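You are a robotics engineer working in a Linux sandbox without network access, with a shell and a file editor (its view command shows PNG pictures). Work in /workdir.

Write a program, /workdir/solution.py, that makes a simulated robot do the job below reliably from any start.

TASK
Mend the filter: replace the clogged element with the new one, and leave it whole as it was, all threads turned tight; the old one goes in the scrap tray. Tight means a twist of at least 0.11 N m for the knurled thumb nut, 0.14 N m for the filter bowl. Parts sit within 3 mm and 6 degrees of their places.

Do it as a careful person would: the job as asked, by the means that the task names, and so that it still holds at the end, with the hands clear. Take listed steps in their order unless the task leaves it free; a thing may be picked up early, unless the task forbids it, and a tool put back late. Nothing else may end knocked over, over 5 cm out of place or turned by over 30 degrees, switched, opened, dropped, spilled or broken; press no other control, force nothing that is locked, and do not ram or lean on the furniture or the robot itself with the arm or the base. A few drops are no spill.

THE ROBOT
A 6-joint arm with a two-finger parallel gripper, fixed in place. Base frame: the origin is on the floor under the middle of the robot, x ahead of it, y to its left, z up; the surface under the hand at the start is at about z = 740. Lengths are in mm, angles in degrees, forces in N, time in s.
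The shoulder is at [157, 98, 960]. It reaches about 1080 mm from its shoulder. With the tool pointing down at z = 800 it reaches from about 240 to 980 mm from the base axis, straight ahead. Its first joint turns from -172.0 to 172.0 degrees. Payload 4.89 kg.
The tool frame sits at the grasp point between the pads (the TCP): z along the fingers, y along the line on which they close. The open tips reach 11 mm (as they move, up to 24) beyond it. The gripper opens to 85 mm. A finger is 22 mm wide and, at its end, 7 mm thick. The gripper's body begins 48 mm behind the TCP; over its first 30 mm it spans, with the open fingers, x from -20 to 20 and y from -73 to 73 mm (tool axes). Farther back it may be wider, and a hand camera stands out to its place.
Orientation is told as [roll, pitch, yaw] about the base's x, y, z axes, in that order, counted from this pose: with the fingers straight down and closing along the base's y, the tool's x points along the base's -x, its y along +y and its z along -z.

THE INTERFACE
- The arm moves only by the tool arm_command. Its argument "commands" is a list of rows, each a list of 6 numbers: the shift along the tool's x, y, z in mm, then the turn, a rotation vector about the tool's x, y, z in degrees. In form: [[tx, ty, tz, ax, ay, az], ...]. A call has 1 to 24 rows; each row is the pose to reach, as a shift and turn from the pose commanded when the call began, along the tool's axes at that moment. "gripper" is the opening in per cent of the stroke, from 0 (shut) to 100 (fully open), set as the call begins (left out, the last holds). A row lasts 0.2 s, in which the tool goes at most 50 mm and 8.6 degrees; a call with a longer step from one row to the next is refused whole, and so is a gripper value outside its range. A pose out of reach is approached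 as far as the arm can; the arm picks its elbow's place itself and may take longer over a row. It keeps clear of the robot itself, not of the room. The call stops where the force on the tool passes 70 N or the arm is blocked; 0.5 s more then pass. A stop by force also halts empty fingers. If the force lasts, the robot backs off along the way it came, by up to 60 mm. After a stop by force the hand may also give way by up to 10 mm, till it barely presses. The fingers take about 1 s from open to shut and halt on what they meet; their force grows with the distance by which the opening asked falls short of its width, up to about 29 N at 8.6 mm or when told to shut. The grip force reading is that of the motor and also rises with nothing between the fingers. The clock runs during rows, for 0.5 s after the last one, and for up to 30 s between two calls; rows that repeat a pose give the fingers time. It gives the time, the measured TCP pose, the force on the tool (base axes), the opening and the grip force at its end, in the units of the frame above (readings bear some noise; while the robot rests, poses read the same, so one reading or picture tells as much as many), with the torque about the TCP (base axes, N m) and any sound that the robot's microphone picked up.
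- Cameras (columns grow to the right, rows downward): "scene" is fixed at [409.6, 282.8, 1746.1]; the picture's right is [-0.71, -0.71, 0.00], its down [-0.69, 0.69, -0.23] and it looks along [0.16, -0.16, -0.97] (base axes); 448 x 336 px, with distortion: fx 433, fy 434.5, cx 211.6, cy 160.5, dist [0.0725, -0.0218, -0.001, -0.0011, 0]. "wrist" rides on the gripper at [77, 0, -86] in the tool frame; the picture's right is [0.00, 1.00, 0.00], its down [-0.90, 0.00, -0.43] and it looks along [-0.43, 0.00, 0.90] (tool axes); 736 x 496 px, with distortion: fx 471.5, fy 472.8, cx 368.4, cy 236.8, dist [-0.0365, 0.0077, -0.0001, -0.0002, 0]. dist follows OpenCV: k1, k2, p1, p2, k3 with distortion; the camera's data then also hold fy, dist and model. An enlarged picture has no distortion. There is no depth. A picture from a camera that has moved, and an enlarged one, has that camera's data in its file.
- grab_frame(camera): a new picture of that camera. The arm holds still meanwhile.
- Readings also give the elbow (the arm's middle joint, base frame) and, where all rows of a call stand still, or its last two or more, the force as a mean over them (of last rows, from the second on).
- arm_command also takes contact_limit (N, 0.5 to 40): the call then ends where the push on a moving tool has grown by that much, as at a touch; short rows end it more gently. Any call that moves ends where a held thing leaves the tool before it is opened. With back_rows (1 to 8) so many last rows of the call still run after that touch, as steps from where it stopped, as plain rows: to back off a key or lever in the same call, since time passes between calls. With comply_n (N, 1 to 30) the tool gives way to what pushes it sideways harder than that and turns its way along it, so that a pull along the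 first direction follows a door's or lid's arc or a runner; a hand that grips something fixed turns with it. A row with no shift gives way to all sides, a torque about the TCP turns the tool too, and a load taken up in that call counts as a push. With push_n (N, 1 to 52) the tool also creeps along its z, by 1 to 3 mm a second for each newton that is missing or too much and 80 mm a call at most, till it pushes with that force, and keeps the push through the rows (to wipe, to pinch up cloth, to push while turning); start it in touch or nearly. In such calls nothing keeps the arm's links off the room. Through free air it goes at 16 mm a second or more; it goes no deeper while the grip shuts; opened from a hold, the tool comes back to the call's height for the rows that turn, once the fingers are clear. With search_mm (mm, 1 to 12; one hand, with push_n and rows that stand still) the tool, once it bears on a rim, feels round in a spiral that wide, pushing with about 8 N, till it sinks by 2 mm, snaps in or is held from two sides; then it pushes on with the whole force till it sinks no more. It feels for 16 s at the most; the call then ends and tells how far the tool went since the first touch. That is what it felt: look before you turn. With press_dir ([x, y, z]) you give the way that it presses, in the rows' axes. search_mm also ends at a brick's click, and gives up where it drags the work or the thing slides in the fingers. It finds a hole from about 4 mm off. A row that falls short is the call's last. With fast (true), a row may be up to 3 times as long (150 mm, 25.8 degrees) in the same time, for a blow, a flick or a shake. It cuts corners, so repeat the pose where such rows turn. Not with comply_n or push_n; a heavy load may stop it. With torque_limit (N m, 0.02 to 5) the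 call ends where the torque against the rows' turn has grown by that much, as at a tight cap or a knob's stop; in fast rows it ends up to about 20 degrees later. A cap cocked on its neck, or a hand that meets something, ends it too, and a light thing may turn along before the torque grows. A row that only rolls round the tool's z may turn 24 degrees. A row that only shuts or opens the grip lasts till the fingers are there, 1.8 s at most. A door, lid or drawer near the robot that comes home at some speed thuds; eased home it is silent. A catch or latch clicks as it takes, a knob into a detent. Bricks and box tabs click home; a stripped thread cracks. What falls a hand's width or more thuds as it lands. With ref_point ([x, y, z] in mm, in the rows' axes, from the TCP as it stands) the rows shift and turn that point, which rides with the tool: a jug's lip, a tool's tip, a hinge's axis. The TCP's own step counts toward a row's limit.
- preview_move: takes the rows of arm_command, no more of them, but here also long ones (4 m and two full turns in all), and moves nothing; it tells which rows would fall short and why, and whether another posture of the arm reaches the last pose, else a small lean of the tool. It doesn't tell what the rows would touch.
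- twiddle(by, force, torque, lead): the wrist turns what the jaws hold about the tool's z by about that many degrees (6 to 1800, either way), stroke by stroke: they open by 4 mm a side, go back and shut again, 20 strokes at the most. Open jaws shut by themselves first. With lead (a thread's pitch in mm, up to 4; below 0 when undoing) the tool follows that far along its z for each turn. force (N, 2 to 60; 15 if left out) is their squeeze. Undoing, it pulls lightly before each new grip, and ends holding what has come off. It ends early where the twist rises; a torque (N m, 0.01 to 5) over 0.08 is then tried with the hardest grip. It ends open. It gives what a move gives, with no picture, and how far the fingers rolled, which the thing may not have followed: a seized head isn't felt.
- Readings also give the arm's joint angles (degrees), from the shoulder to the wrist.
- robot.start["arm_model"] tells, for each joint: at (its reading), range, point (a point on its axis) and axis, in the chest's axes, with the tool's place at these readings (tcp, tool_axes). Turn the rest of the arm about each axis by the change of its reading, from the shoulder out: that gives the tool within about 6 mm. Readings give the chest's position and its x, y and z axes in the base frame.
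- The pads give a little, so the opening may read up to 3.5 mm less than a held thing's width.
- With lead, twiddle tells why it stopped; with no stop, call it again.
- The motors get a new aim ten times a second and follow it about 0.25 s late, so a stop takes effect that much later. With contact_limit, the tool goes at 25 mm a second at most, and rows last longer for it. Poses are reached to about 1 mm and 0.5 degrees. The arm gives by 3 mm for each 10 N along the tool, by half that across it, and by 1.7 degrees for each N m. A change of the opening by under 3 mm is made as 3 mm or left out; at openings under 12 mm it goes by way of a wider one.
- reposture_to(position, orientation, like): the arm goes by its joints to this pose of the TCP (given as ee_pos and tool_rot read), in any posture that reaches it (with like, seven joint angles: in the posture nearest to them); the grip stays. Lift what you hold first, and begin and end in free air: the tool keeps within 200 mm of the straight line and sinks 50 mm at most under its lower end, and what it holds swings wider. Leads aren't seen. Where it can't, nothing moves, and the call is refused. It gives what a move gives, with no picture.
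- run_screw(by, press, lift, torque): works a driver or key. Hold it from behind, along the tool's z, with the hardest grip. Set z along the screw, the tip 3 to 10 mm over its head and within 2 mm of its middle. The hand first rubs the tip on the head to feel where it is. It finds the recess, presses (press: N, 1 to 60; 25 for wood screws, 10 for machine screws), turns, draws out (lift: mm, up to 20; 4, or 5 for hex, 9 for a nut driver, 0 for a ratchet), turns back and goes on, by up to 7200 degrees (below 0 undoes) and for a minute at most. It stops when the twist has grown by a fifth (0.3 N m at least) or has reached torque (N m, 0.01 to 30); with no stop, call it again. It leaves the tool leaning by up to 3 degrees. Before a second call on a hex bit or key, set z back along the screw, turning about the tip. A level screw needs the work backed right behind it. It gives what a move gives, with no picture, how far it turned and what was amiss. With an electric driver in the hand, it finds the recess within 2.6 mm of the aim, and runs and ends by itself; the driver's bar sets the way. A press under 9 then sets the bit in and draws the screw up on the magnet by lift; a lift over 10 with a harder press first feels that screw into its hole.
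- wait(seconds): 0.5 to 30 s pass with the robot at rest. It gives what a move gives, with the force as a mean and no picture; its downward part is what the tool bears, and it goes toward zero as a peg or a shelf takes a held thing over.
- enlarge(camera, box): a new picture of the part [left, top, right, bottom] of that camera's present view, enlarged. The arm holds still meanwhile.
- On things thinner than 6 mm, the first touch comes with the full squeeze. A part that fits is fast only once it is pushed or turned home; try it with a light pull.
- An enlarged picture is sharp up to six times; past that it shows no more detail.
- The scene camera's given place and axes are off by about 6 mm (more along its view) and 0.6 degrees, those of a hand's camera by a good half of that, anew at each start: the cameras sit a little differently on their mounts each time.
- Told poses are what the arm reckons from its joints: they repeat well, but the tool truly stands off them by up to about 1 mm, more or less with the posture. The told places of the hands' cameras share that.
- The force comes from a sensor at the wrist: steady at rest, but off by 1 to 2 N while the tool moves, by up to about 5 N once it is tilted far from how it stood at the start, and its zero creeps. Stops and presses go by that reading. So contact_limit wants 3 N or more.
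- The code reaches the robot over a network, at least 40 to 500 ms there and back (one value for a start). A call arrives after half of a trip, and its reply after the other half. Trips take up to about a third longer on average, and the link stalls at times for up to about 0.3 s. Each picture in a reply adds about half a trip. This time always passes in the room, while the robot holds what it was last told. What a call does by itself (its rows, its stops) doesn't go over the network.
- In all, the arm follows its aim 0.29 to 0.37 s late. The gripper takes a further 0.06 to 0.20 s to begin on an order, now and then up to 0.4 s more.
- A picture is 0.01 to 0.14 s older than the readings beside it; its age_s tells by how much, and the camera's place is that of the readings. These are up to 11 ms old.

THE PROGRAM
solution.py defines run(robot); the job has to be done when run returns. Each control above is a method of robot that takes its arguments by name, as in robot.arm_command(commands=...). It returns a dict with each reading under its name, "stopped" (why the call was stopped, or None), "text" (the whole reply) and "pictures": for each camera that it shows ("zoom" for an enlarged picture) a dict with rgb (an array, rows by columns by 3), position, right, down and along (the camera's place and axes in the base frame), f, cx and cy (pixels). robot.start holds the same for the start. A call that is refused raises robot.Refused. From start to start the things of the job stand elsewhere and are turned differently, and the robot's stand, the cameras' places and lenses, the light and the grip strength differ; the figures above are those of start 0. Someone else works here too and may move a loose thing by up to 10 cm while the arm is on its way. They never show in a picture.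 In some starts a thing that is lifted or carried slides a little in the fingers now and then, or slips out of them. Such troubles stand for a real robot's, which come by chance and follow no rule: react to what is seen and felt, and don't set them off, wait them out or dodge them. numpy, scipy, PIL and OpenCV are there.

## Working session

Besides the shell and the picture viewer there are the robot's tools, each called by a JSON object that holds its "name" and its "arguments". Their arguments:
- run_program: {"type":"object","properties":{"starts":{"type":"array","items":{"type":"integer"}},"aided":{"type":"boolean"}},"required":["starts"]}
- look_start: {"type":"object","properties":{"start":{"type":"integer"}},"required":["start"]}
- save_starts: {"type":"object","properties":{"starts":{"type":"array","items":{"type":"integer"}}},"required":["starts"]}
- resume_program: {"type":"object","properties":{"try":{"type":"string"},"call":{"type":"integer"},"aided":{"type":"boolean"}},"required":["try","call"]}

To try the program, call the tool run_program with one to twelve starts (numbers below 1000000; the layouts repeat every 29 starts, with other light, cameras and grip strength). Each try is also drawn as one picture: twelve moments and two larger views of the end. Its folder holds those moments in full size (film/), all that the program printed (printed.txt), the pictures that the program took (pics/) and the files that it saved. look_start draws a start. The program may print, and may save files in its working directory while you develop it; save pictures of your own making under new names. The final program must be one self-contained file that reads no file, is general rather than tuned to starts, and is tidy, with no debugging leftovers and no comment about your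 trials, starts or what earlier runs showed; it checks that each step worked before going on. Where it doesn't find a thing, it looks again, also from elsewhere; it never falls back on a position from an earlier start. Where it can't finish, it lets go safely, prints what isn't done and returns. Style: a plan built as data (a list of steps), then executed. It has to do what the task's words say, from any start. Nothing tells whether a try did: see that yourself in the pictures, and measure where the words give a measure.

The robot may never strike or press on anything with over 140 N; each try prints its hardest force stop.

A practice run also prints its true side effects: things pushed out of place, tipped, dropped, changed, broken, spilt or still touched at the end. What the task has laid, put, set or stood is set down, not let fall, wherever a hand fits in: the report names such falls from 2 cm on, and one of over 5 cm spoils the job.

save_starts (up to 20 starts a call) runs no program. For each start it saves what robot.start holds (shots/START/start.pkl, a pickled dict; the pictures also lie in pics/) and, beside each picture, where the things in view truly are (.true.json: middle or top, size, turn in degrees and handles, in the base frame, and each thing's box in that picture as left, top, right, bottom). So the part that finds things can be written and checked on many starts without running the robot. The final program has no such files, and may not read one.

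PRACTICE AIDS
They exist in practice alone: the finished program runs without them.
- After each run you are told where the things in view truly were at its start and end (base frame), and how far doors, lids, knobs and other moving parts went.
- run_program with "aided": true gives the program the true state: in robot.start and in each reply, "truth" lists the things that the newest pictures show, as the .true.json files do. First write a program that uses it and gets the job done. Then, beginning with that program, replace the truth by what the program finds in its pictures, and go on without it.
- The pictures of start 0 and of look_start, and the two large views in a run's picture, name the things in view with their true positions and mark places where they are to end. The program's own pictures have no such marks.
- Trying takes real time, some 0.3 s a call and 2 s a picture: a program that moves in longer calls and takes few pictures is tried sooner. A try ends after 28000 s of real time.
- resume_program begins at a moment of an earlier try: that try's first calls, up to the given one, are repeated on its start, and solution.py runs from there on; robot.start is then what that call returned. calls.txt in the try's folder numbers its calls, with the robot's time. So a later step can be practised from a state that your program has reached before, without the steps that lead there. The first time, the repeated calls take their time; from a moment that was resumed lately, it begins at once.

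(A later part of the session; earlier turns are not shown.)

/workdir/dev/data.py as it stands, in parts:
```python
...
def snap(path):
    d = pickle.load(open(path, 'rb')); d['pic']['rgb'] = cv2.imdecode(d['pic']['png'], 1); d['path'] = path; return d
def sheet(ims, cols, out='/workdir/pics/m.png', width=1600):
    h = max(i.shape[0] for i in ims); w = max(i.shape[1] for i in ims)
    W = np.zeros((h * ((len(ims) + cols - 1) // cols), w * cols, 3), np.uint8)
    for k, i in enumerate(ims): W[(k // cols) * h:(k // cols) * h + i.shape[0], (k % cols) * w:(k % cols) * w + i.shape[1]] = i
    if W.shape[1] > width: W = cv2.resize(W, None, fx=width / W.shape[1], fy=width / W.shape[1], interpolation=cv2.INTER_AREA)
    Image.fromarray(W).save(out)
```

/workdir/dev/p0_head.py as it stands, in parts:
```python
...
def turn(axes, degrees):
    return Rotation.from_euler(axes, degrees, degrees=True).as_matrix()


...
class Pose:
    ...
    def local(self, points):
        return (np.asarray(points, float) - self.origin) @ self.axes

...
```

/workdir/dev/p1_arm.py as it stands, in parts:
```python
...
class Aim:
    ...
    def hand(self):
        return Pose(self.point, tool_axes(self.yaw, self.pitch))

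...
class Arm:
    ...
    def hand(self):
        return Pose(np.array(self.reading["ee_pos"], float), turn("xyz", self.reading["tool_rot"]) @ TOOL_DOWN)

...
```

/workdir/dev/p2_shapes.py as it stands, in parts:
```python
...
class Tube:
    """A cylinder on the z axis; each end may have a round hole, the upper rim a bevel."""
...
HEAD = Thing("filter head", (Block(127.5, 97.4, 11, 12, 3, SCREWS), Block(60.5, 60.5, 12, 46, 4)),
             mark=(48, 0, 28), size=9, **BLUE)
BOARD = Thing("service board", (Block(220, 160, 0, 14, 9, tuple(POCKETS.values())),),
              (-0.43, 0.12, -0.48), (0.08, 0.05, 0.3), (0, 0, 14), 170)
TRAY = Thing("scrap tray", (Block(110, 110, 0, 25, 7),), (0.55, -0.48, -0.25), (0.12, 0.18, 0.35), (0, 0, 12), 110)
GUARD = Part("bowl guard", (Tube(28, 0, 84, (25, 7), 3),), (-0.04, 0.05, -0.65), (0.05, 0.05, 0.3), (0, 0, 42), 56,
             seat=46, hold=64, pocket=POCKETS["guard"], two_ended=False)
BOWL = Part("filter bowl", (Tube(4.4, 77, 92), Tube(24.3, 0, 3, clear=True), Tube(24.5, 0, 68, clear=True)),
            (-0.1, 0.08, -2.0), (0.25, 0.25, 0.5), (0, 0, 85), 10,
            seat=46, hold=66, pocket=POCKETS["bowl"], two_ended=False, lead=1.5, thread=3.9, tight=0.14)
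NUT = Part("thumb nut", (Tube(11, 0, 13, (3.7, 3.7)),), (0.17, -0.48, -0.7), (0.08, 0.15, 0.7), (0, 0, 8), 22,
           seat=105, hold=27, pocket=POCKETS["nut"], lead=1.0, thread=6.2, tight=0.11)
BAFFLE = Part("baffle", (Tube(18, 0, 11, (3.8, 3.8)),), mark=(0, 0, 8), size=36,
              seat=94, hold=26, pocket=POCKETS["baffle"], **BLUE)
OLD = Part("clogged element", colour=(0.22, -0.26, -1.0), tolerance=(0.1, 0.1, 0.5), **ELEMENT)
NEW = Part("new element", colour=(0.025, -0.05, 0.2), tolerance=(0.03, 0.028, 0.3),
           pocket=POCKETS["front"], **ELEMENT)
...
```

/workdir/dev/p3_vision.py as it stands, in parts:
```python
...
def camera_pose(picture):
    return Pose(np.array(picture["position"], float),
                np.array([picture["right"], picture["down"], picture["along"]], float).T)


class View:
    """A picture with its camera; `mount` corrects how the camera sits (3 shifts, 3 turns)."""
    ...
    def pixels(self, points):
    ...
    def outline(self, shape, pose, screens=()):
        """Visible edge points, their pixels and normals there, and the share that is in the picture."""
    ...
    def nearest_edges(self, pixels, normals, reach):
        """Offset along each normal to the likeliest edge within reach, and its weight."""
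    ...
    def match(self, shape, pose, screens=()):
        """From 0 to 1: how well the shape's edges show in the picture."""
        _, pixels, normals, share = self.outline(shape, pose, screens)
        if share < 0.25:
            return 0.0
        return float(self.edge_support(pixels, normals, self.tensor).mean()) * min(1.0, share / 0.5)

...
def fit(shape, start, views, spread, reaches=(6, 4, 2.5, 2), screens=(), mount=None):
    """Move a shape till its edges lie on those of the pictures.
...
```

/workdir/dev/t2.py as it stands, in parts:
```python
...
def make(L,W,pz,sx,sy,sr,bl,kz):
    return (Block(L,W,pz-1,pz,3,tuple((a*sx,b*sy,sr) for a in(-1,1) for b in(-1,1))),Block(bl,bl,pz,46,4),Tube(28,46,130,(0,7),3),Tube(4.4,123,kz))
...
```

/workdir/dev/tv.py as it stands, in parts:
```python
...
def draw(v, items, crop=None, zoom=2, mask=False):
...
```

```bash
cd /workdir/dev; cat data.py tv.py shapefit.py t6.py
```

```text
import pickle, glob, cv2, numpy as np
from PIL import Image
def snap(path):
    d = pickle.load(open(path, 'rb')); d['pic']['rgb'] = cv2.imdecode(d['pic']['png'], 1); d['path'] = path; return d
def sheet(ims, cols, out='/workdir/pics/m.png', width=1600):
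    h = max(i.shape[0] for i in ims); w = max(i.shape[1] for i in ims)
    W = np.zeros((h * ((len(ims) + cols - 1) // cols), w * cols, 3), np.uint8)
    for k, i in enumerate(ims): W[(k // cols) * h:(k // cols) * h + i.shape[0], (k % cols) * w:(k % cols) * w + i.shape[1]] = i
    if W.shape[1] > width: W = cv2.resize(W, None, fx=width / W.shape[1], fy=width / W.shape[1], interpolation=cv2.INTER_AREA)
    Image.fromarray(W).save(out)
import sys, glob, pickle
src=''.join(open(f'/workdir/dev/{n}').read() for n in sorted(__import__('os').listdir('/workdir/dev')) if n.startswith('p') and n[1].isdigit())
exec(src)
from data import snap, sheet
def view_of(d, mount=np.zeros(6)):
    hand=Pose(np.array(d['p'],float), turn('xyz', d['rot'])@TOOL_DOWN)
    v=View(d["pic"], mount, hand, d["w"]); v.d=d; return v
def draw(v, items, crop=None, zoom=2, mask=False):
    im=v.d['pic']['rgb'].astype(np.float32); im=(im*min(2.0,200/np.percentile(im,98))).clip(0,255).astype(np.uint8)
    if mask: im[v.free==0,0]=120
    im=cv2.resize(im,None,fx=zoom,fy=zoom,interpolation=cv2.INTER_CUBIC)
    allp=[]
    for it in items:
        _,px,_,_=v.outline(*it); allp.append(px)
        for p in (px+.5)*zoom-.5: cv2.circle(im,(int(round(p[0])),int(round(p[1]))),0 if zoom<2 else 1,(255,0,0),-1)
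    if crop:
        c=((np.vstack(allp).min(0)+np.vstack(allp).max(0))/2*zoom).astype(int) if len(np.vstack(allp)) else np.array([368,248])*zoom
        im=cv2.getRectSubPix(im,(crop,crop),(float(c[0]),float(c[1])))
    return im
from tv import *
from scipy.spatial import cKDTree
def shapefit(make, par, groups, spread, its=4, free_mount=True, reach=2.5, screens=()):
    """groups: list of [views, pose, mount]; joint Gauss-Newton over shape parameters, poses and mounts"""
    names=list(par); n=len(names)
    for it in range(its):
        S=np.eye(n)*0.05; b=np.zeros(n); rms=[]
        for g in groups:
            vs,p,m=g; sh=make(**par)
            p=fit(sh,p,vs,spread,(5,3,2.5,2) if it==0 else (2.5,2),mount=m if free_mount else None,screens=screens); g[1]=p
            A=[];G=[];W=[]
            for v in vs:
                pts,px,nm,_=v.outline(sh,p,screens); gap,w=v.nearest_edges(px,nm,reach)
                pull=np.stack([((v.pixels(pts+.1*a)-px)*nm).sum(1)*10 for a in np.eye(3)],1); C=v.camera.axes
                J=[pull,np.cross(pts-p.origin,pull),-pull@C,-np.cross(pts-v.camera.origin,pull)@C]
                for k in names:
                    q=dict(par); q[k]+=0.02
                    p2,px2,_,_=v.outline(make(**q),p,screens)
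                    dist,i=cKDTree(p2).query(pts); ok=dist<0.06
                    J.append((((px2[i]-px)*nm).sum(1)/0.02*ok)[:,None])
                A.append(np.hstack(J)); G.append(gap); W.append(.5*w/(1+(gap/1.0)**2)**2)
            A=np.vstack(A);G=np.concatenate(G);W=np.concatenate(W); rms.append(W.mean())
            sp=np.r_[spread[:3],np.radians(spread[3:]),MOUNT_SPREAD*free_mount]; K=np.diag(1/np.maximum(sp,1e-6)**2)
            H=(A.T*W)@A; r=(A.T*W)@G; H[:12,:12]+=K; r[:12]-=K@np.r_[np.zeros(6),m*free_mount]
            X=np.linalg.solve(H[:12,:12],np.c_[H[:12,12:],r[:12]])
            S+=H[12:,12:]-H[12:,:12]@X[:,:-1]; b+=r[12:]-H[12:,:12]@X[:,-1]
        d=np.linalg.solve(S,b)
        for k,x in zip(names,d): par[k]+=np.clip(1.5*x,-1,1)
        print({k:round(float(x),2) for k,x in par.items()}, round(np.mean(rms),3), np.round(np.mean([g[2] for g in groups],0)*[1,1,1,57.3,57.3,57.3],2),flush=True)
    return par
if __name__=='__main__':
    def make(L,W,pz,sx,sy,sr,bl,bw,bz,gr,gz,bev,hole,kr,kz,g0):
        return (Block(L,W,0,pz,3,tuple((a*sx,b*sy,sr) for a in(-1,1) for b in(-1,1))),Block(bl,bw,pz,bz,4),Tube(gr,g0,gz,(0,hole),bev),Tube(kr,126,kz))
    par=dict(L=130,W=100,pz=8,sx=55,sy=40,sr=6,bl=63,bw=63,bz=45,gr=28,gz=130,bev=3,hole=7,kr=4.3,kz=139,g0=46)
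    groups=[]
    for r in sorted(glob.glob('../runs/01[45]*')):
        ds=[snap(f) for f in sorted(glob.glob(r+'/snap*filter*'))]
        t=ds[0]['T']['filter head']; vs=[view_of(d) for d in ds]
        p0=Pose(at_height(t['centre'],740),turn('z',t['yaw'])); m=np.zeros(6)
        p=fit(make(**par),p0,vs,[5,5,0,0,0,5],(14,10,7,4,2.5,2,2),mount=m)
        groups.append([vs,p,m])
    par=shapefit(make,par,groups,[5,5,0,0,0,5],10)
    ims=[]
    for vs,p,m in groups:
        t=vs[0].d['T']['filter head']
        print(np.round(p.origin-at_height(t['centre'],740),2),np.round(m*[1,1,1,57.3,57.3,57.3],2),[round(v.match(make(**par),p),2) for v in vs])
    for vs,p,m in groups[1:6:4]: ims+=[draw(v,[(make(**par),p)],990,3) for v in vs[1::2]]
    sheet(ims,2,width=2000)
from tv import *
ims=[]
for r in ('015_start13','015_start15','015_start4','015_start3','015_start14','015_start10'):
    ds=[snap(f) for f in sorted(glob.glob(f'../runs/{r}/snap*'))]
    vs=[view_of(d) for d in ds[:2]]; w=np.median(np.vstack([v.rgb[v.free>0] for v in vs]),0)
    v=vs[1]; px=np.stack(np.meshgrid(np.arange(736),np.arange(496)),-1)
    L=v.likeness(NEW,px,w)
    ratio=np.log((cv2.GaussianBlur(v.rgb,(0,0),1)+6)/(w+6)); warm=ratio[...,0]-ratio[...,2]
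    ims+=[v.d['pic']['rgb'],np.dstack([(255*L).astype(np.uint8)]*3),np.dstack([(128+1000*warm).clip(0,255).astype(np.uint8)]*3)]
sheet(ims,3,width=1500)
```

```bash
cd /workdir/dev; cat > v1.py <<'E'
from tv import *
import sys
TH={t.name:t for t in (HEAD,BOARD,TRAY,GUARD,BOWL,NUT,BAFFLE,OLD,NEW)}
def load(run,n):
    d=snap(glob.glob(f'../runs/{run}/snap_{n:03d}*')[0]); st=d['state']
    pic=d['pic']; hand=camera_pose(pic)@Pose(*st['hfc'])
    v=View(pic,np.array(st['mount']),hand,d['w']); v.d=d; return v
def crop(v,x0,y0,x1,y1,z=2,gain=True):
    im=v.d['pic']['rgb'][y0:y1,x0:x1].astype(np.float32)
    if gain: im=(im*min(2.0,230/np.percentile(im,99))).clip(0,255)
    return cv2.resize(im.astype(np.uint8),None,fx=z,fy=z,interpolation=cv2.INTER_CUBIC)
if __name__=='__main__':
    run=sys.argv[1]
    sheet([crop(load(run,int(n)),188,100,548,496,2) for n in sys.argv[2:]],3,width=2000)
E
python v1.py 016_start0 70 260 285 113 204 185
```

```text
(no output)
```

View /workdir/pics/m.png

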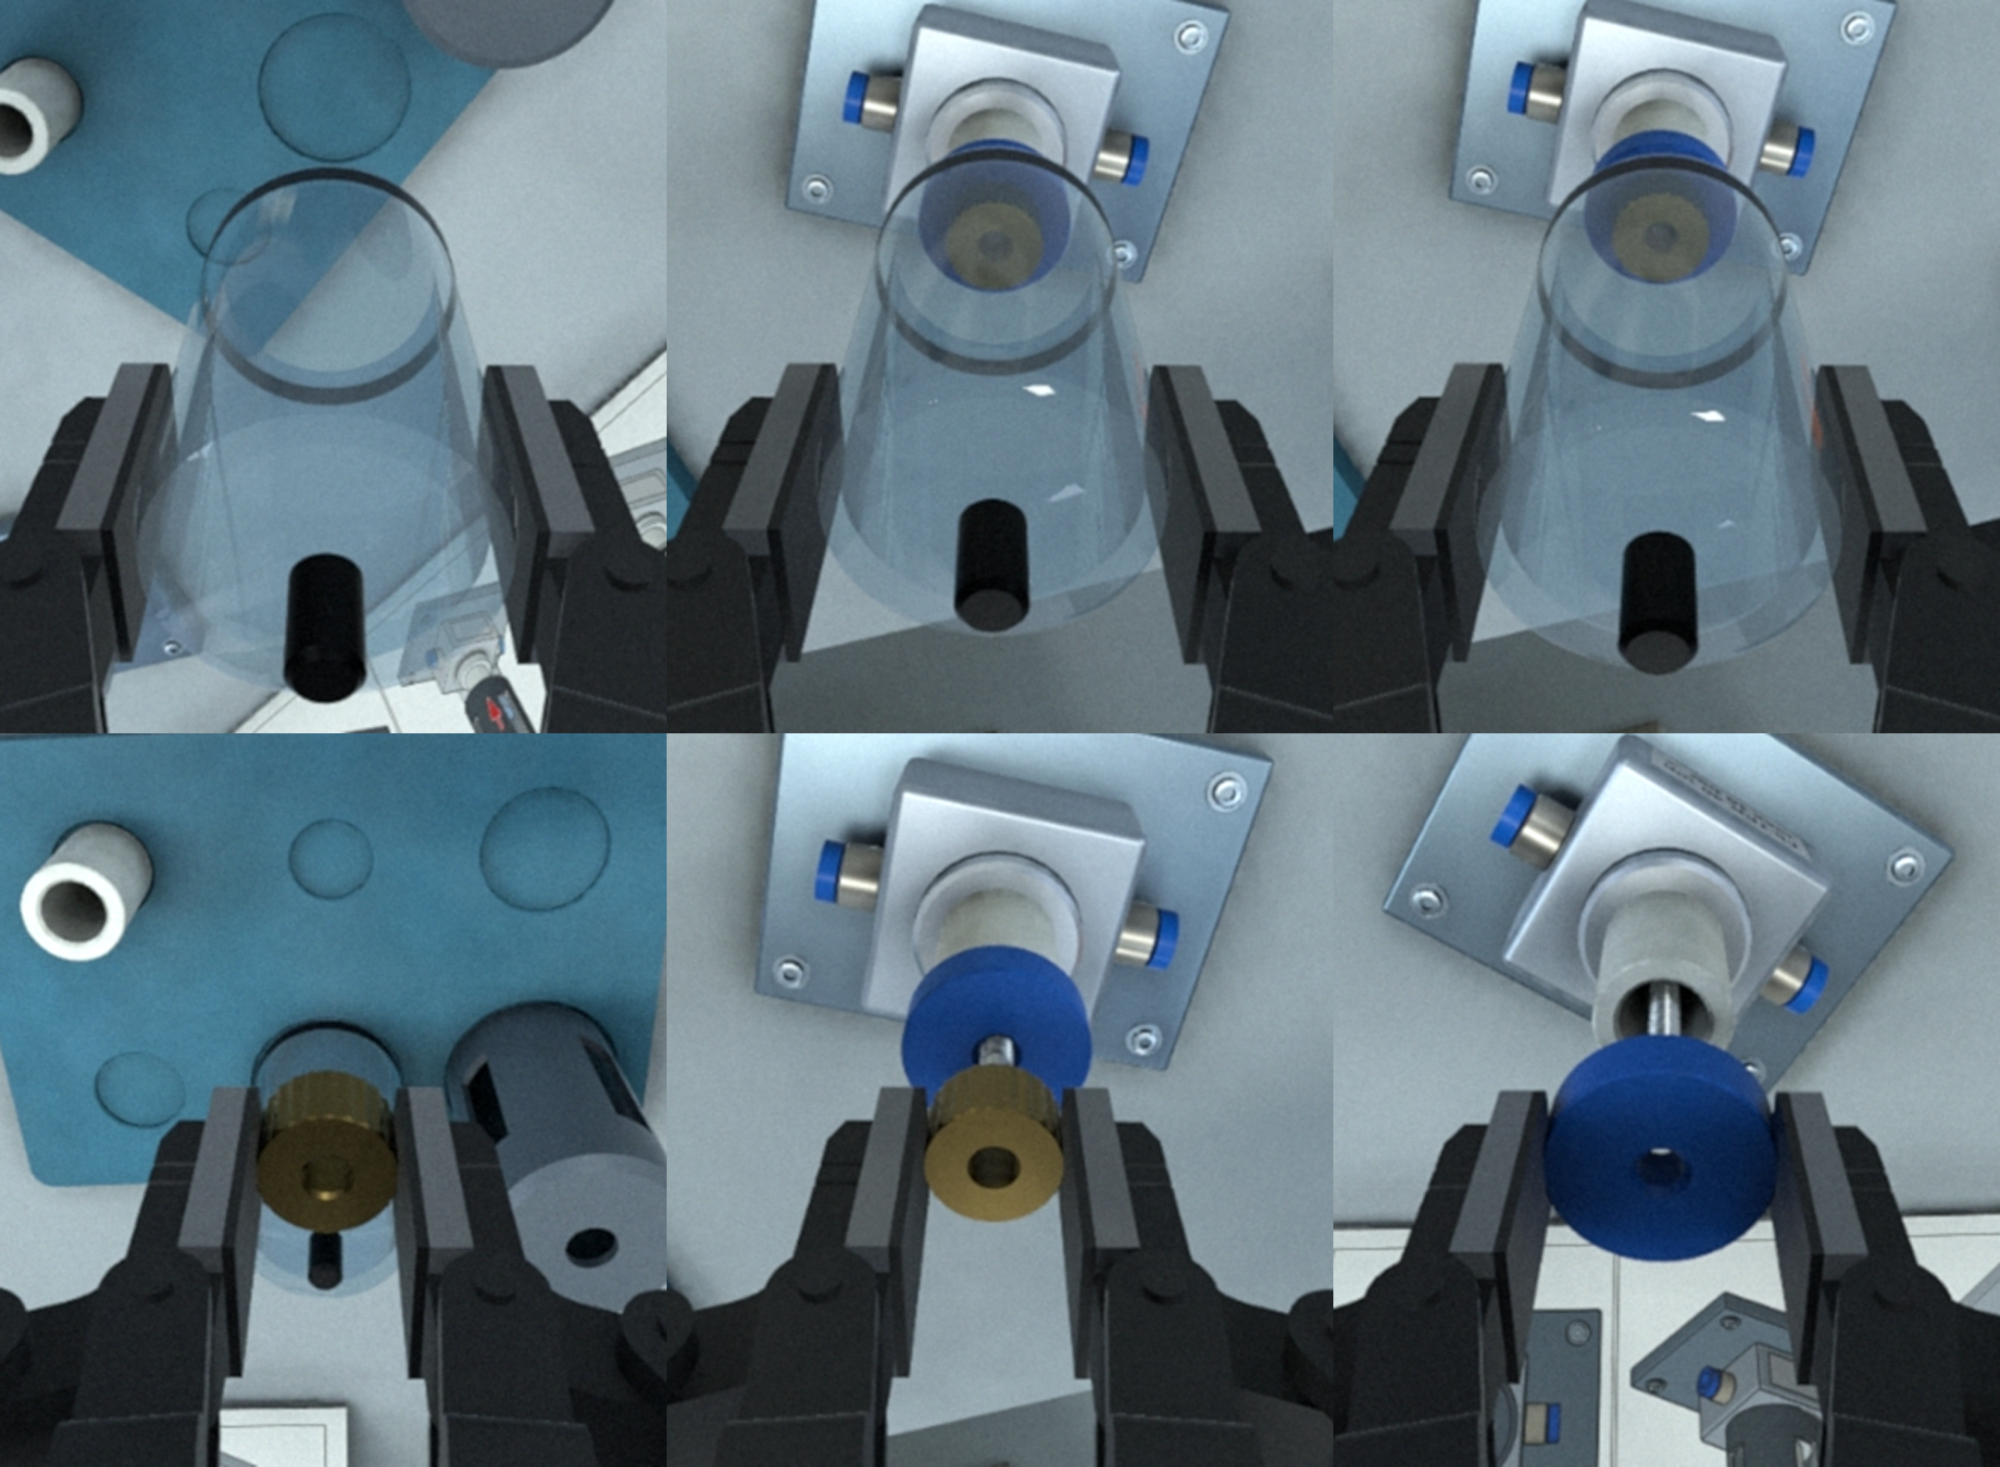

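```bash
cd /workdir/dev; cat > sf2.py <<'E'
from v1 import *
from scipy.spatial import cKDTree
def shapefit(make, par, groups, its=6, reach=2.5, quiet=False):
    """groups: [views, pose, spread]"""
    names=list(par); n=len(names)
    for it in range(its):
        S=np.eye(n)*0.05; b=np.zeros(n); rms=[]
        for g in groups:
            vs,p0,spread=g[:3]; sh=make(**par)
            p=fit(sh,p0,vs,spread,(5,3,2.5,2)); g[3:]=[p]
            A=[];G=[];W=[]
            for v in vs:
                pts,px,nm,_=v.outline(sh,p)
                if len(pts)<8: continue
                gap,w=v.nearest_edges(px,nm,reach)
                pull=np.stack([((v.pixels(pts+.1*a)-px)*nm).sum(1)*10 for a in np.eye(3)],1)
                J=[pull@p0.axes,np.cross(pts-p.origin,pull)@p0.axes]
                for k in names:
                    q=dict(par); q[k]+=0.02
                    p2,px2,_,_=v.outline(make(**q),p)
                    dist,i=cKDTree(p2).query(pts); ok=dist<0.06
                    J.append((((px2[i]-px)*nm).sum(1)/0.02*ok)[:,None])
                A.append(np.hstack(J)); G.append(gap); W.append(.5*w/(1+(gap/1.0)**2)**2)
            A=np.vstack(A);G=np.concatenate(G);W=np.concatenate(W); rms.append(W.mean())
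            sp=np.r_[spread[:3],np.radians(spread[3:])]; K=np.diag(1/np.maximum(sp,1e-6)**2)
            H=(A.T*W)@A; r=(A.T*W)@G; H[:6,:6]+=K; r[:6]-=K@np.r_[p0.local(p.origin),0,0,0]
            X=np.linalg.solve(H[:6,:6],np.c_[H[:6,6:],r[:6]])
            S+=H[6:,6:]-H[6:,:6]@X[:,:-1]; b+=r[6:]-H[6:,:6]@X[:,-1]
        d=np.linalg.solve(S,b)
        for k,x in zip(names,d): par[k]+=np.clip(1.3*x,-1,1)
        if not quiet or it==its-1: print({k:round(float(x),2) for k,x in par.items()}, round(np.mean(rms),3),flush=True)
    return par
def held(run,n,z,x=0):
    v=load(run,n); return [[v],v.hand@Pose(np.array([x,0,z]),turn('y',180)),(0.2,0.3,0.2,0,0,0)]
def standing(run,ns,xyz):
    return [[load(run,n) for n in ns],Pose(np.array(xyz,float)),(2,2,0,0,0,0)]
if __name__=='__main__':
    R='016_start0'
    mk=lambda r,h,hole,bev:(Tube(r,0,h,(hole,hole)),)
    for name,par,G in (
      ('nut',dict(r=11,h=13,hole=3.7,bev=0),[held(R,113,27.2),held(R,204,30),standing(R,[120,137,156,175,194,196],[549,425,752])]),
      ('baffle',dict(r=18,h=11,hole=3.8,bev=0),[held(R,130,26),held(R,185,26.2),standing(R,[137,156,175,177],[546,490,752])]),
      ('new',dict(r=14,h=38,hole=9,bev=0),[held(R,25,38.3),held(R,166,38.6),standing(R,[32,42,49,77,113,120,156,158],[553.5,356,752]),standing(R,[16,18],[534,427.6,754])]),
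      ('old',dict(r=14,h=38,hole=9,bev=0),[held(R,147,37.8),standing(R,[154],[549,-48.5,744])]),):
        print(name); shapefit(mk,par,G,quiet=True); print([ (np.round(g[1].local(g[3].origin),2), [round(v.match(mk(**par),g[3]),2) for v in g[0]]) for g in G])
    mk=lambda r,h,hole,bev:(Tube(r,0,h,(25,hole),bev),)
    G=[held(R,42,64.2),standing(R,[49,70,77,137,175,248],[627,494,752])]; par=dict(r=28,h=84,hole=7,bev=3)
    shapefit(mk,par,G,quiet=True); print([ (np.round(g[1].local(g[3].origin),2), [round(v.match(mk(**par),g[3]),2) for v in g[0]]) for g in G])
    mk=lambda kr,k0,k1,rr,rh,br,bh,bev:(Tube(kr,k0,k1),Tube(rr,0,rh,clear=True),Tube(br,0,bh,bevel=bev,clear=True))
    G=[held(R,70,65.9),held(R,260,75.6),held(R,264,75.6),held(R,285,69.6),standing(R,[77,156,175,194,248,251],[630,424.6,752]),standing(R,[271,273,276],[629.5,424.4,752]),standing(R,[52],[686.2,139.2,786])]
    par=dict(kr=4.4,k0=77,k1=92,rr=24.3,rh=3,br=24.5,bh=72,bev=3)
    shapefit(mk,par,G); print([ (np.round(g[1].local(g[3].origin),2), [round(v.match(mk(**par),g[3]),2) for v in g[0]]) for g in G])
    sheet([draw(v,[(mk(**par),g[3])],660,z) for g,k,z in ((G[0],0,2),(G[1],0,2),(G[3],0,2),(G[4],4,3),(G[4],5,2),(G[6],0,3)) for v in g[0][k:k+1]],3,width=2000)
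E
python sf2.py
```

```text
nut
{'r': 10.81, 'h': 13.39, 'hole': 3.34, 'bev': 0.0} 0.202
[(array([-0.04,  0.02, -0.03]), [0.45]), (array([0.08, 0.04, 0.06]), [0.62]), (array([ 0.08,  0.16, -0.  ]), [0.94, 0.92, 0.9, 0.92, 0.94, 0.81])]
baffle
{'r': 17.98, 'h': 11.2, 'hole': 3.36, 'bev': 0.0} 0.241
[(array([ 0.03, -0.12,  0.01]), [0.76]), (array([ 0.01, -0.03,  0.01]), [0.59]), (array([-0.02, -0.12,  0.  ]), [0.94, 0.87, 0.94, 0.9])]
new
{'r': 14.05, 'h': 38.02, 'hole': 8.81, 'bev': 0.0} 0.267
[(array([ 0.07, -0.17,  0.07]), [0.74]), (array([-0.  , -0.18,  0.01]), [0.6]), (array([-0.24, -0.01,  0.  ]), [0.97, 0.94, 0.93, 0.95, 0.97, 0.97, 0.97, 0.91]), (array([ 0.14, -0.09, -0.  ]), [0.97, 0.9])]
old
{'r': 14.03, 'h': 37.03, 'hole': 8.87, 'bev': 0.0} 0.353
[(array([-0.02, -0.18,  0.01]), [0.78]), (array([ 0.4 , -0.33, -0.  ]), [0.94])]
{'r': 28.02, 'h': 84.24, 'hole': 6.71, 'bev': 3.01} 0.274
[(array([ 0.18, -0.19,  0.15]), [0.82]), (array([ 0.6,  0.4, -0. ]), [0.71, 0.83, 0.8, 0.75, 0.78, 0.7])]
{'kr': 4.36, 'k0': 77.07, 'k1': 91.81, 'rr': 24.33, 'rh': 2.5, 'br': 24.57, 'bh': 71.78, 'bev': 3.13} 0.162
{'kr': 4.34, 'k0': 77.32, 'k1': 91.67, 'rr': 24.38, 'rh': 2.05, 'br': 24.63, 'bh': 71.6, 'bev': 3.24} 0.171
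{'kr': 4.34, 'k0': 77.84, 'k1': 91.58, 'rr': 24.44, 'rh': 1.72, 'br': 24.67, 'bh': 71.48, 'bev': 3.33} 0.176
{'kr': 4.36, 'k0': 78.39, 'k1': 91.53, 'rr': 24.51, 'rh': 1.46, 'br': 24.7, 'bh': 71.4, 'bev': 3.39} 0.187
{'kr': 4.34, 'k0': 78.51, 'k1': 91.53, 'rr': 24.57, 'rh': 1.23, 'br': 24.73, 'bh': 71.35, 'bev': 3.44} 0.2
{'kr': 4.36, 'k0': 78.54, 'k1': 91.52, 'rr': 24.63, 'rh': 1.06, 'br': 24.75, 'bh': 71.3, 'bev': 3.47} 0.206
[(array([ 0.23, -0.17,  0.2 ]), [0.66]), (array([ 0.24, -0.23,  0.23]), [0.68]), (array([ 0.24, -0.23,  0.22]), [0.73]), (array([ 0.06, -0.22,  0.18]), [0.68]), (array([ 0.47, -0.2 ,  0.  ]), [0.53, 0.6, 0.61, 0.62, 0.53, 0.52]), (array([-0.31, -0.12,  0.  ]), [0.53, 0.56, 0.51]), (array([ 0.01,  0.14, -0.  ]), [0.59])]
```

View /workdir/pics/m.png

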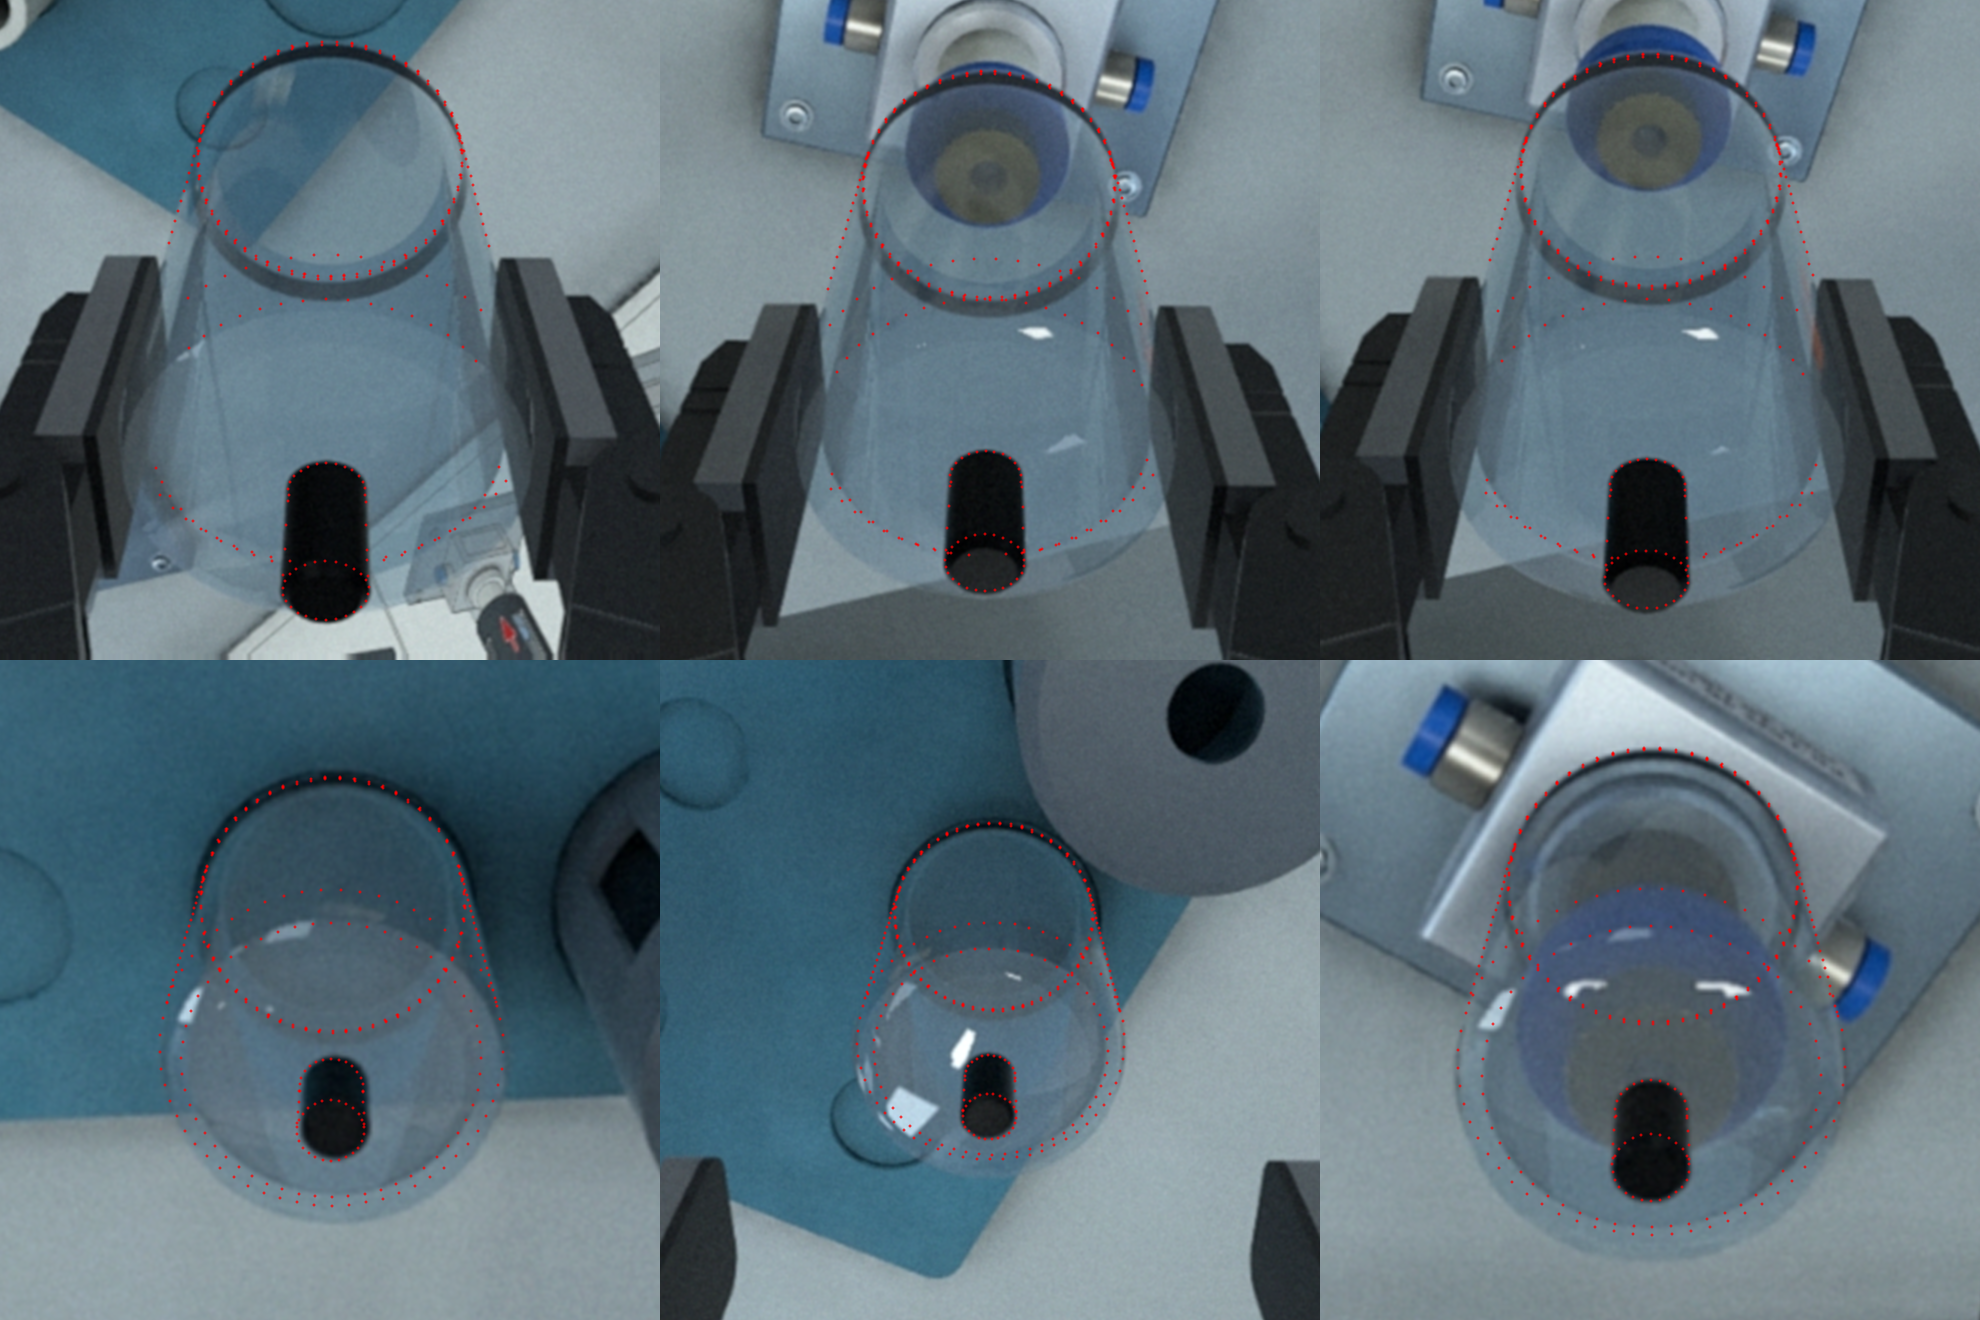

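```bash
cd /workdir/dev; cat > sf3.py <<'E'
from sf2 import *
R='016_start0'
mk=lambda kr,k0,k1,rr,rh,br,bh,bev,b0:(Tube(kr,k0,k1),Tube(rr,0,rh,clear=True),Tube(br,b0,bh,bevel=bev,clear=True))
G=[held(R,70,65.9),held(R,260,75.6),held(R,264,75.6),held(R,285,69.6),standing(R,[77,156,175,194,248,251],[630,424.6,752]),standing(R,[271,273,276],[629.5,424.4,752]),standing(R,[52],[686.2,139.2,786])]
par=dict(kr=4.36,k0=78.5,k1=91.6,rr=24.4,rh=4,br=24.6,bh=78.5,bev=3.5,b0=4)
shapefit(mk,par,G); print([ (np.round(g[1].local(g[3].origin),2), [round(v.match(mk(**par),g[3]),2) for v in g[0]]) for g in G])
sheet([draw(v,[(mk(**par),g[3])],660,z) for g,k,z in ((G[0],0,2),(G[1],0,2),(G[3],0,2),(G[4],4,3),(G[4],5,2),(G[6],0,3)) for v in g[0][k:k+1]],3,width=2000)
E
python sf3.py
```

```text
{'kr': 4.34, 'k0': 78.63, 'k1': 91.65, 'rr': 24.4, 'rh': 4.1, 'br': 24.59, 'bh': 78.48, 'bev': 3.46, 'b0': 4.21} 0.162
{'kr': 4.36, 'k0': 78.72, 'k1': 91.69, 'rr': 24.4, 'rh': 4.25, 'br': 24.58, 'bh': 78.45, 'bev': 3.41, 'b0': 4.52} 0.161
{'kr': 4.34, 'k0': 78.75, 'k1': 91.72, 'rr': 24.4, 'rh': 4.55, 'br': 24.57, 'bh': 78.44, 'bev': 3.38, 'b0': 5.01} 0.163
{'kr': 4.37, 'k0': 78.77, 'k1': 91.75, 'rr': 24.41, 'rh': 4.98, 'br': 24.58, 'bh': 78.45, 'bev': 3.37, 'b0': 5.68} 0.164
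{'kr': 4.35, 'k0': 78.76, 'k1': 91.77, 'rr': 24.43, 'rh': 5.48, 'br': 24.62, 'bh': 78.47, 'bev': 3.39, 'b0': 6.38} 0.172
{'kr': 4.36, 'k0': 78.78, 'k1': 91.75, 'rr': 24.47, 'rh': 6.0, 'br': 24.67, 'bh': 78.45, 'bev': 3.43, 'b0': 6.97} 0.182
[(array([ 0.28, -0.12,  0.12]), [0.61]), (array([ 0.2 , -0.21,  0.17]), [0.67]), (array([ 0.21, -0.22,  0.14]), [0.71]), (array([-0.06, -0.23,  0.11]), [0.7]), (array([ 0.39, -0.12,  0.  ]), [0.55, 0.66, 0.67, 0.68, 0.55, 0.55]), (array([-0.23, -0.08,  0.  ]), [0.54, 0.55, 0.55]), (array([-0.11,  0.08, -0.  ]), [0.54])]
```

View /workdir/pics/m.png

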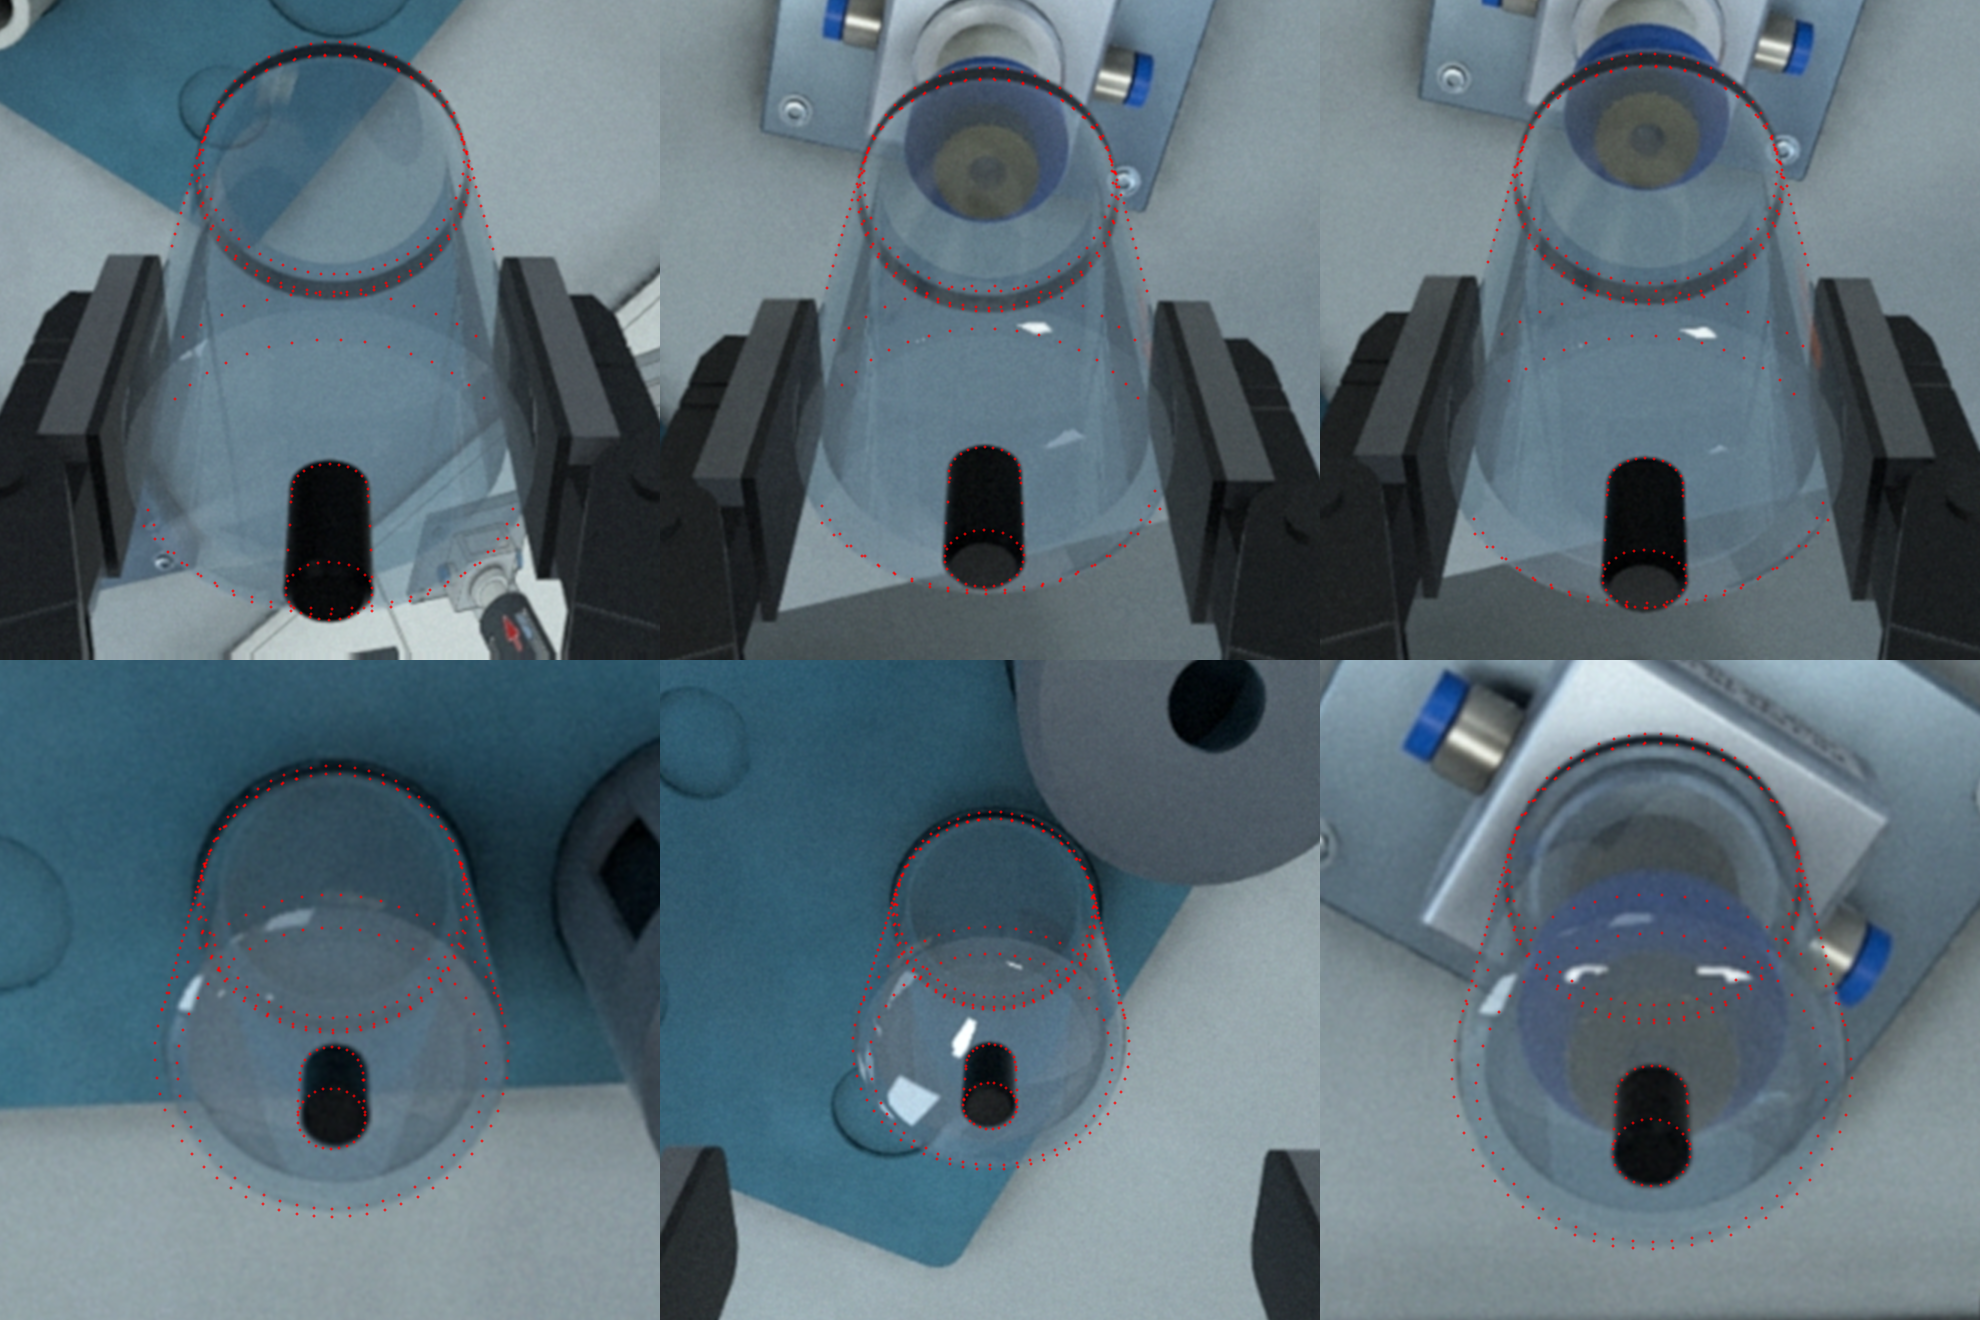

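```bash
cd /workdir/dev; cat > sf3.py <<'E'
from sf2 import *
R='016_start0'
mk=lambda kr,k0,k1,kb,rr,rh,bh,tr,tz:(Tube(kr,k0,k1,bevel=kb),Tube(rr,0,rh,clear=True),Tube(rr,rh,bh,clear=True),Tube(tr,tz-.01,tz,clear=True))
G=[held(R,70,65.9),held(R,260,75.6),held(R,264,75.6),held(R,285,69.6),standing(R,[77,156,175,194,248,251],[630,424.6,752]),standing(R,[271,273,276],[629.5,424.4,752]),standing(R,[52],[686.2,139.2,786])]
for bh,tr,tz in ((66,22.5,78.5),(68,21,76),(62,23,76)):
  par=dict(kr=4.36,k0=78.7,k1=92.3,kb=.7,rr=24.5,rh=6,bh=bh,tr=tr,tz=tz)
  shapefit(mk,par,G,8,quiet=True); print([ ([round(v.match(mk(**par),g[3]),2) for v in g[0]]) for g in G])
ims=[]
for n,c in ((260,(188,100,548,496)),(248,(270,170,470,390)),(52,(250,110,500,385))):
    v=load(R,n); im=v.rgb[c[1]:c[3],c[0]:c[2]]; g=np.sqrt(v.tensor[...,0]+v.tensor[...,2])[c[1]:c[3],c[0]:c[2]]
    ims.append(cv2.resize(np.dstack([(g*600).clip(0,255).astype(np.uint8)]*3),(660,726),interpolation=cv2.INTER_CUBIC))
sheet(ims+[draw(v,[(mk(**par),g[3])],660,z) for g,k,z in ((G[1],0,2),(G[4],4,3),(G[6],0,3)) for v in g[0][k:k+1]],3,width=2000)
E
python sf3.py
```

```text
{'kr': 4.39, 'k0': 78.79, 'k1': 92.74, 'kb': 0.87, 'rr': 24.8, 'rh': 7.37, 'bh': 65.52, 'tr': 22.62, 'tz': 77.48} 0.22
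[[0.65], [0.67], [0.7], [0.67], [0.57, 0.64, 0.67, 0.65, 0.62, 0.56], [0.6, 0.62, 0.57], [0.57]]
{'kr': 4.39, 'k0': 78.75, 'k1': 92.72, 'kb': 0.87, 'rr': 24.81, 'rh': 7.34, 'bh': 67.85, 'tr': 21.01, 'tz': 76.05} 0.202
[[0.59], [0.59], [0.63], [0.6], [0.52, 0.63, 0.63, 0.61, 0.5, 0.54], [0.5, 0.49, 0.53], [0.51]]
{'kr': 4.38, 'k0': 78.83, 'k1': 92.78, 'kb': 0.86, 'rr': 24.79, 'rh': 7.52, 'bh': 62.62, 'tr': 23.19, 'tz': 76.77} 0.234
[[0.64], [0.68], [0.73], [0.68], [0.62, 0.64, 0.66, 0.64, 0.66, 0.61], [0.62, 0.66, 0.61], [0.58]]
```

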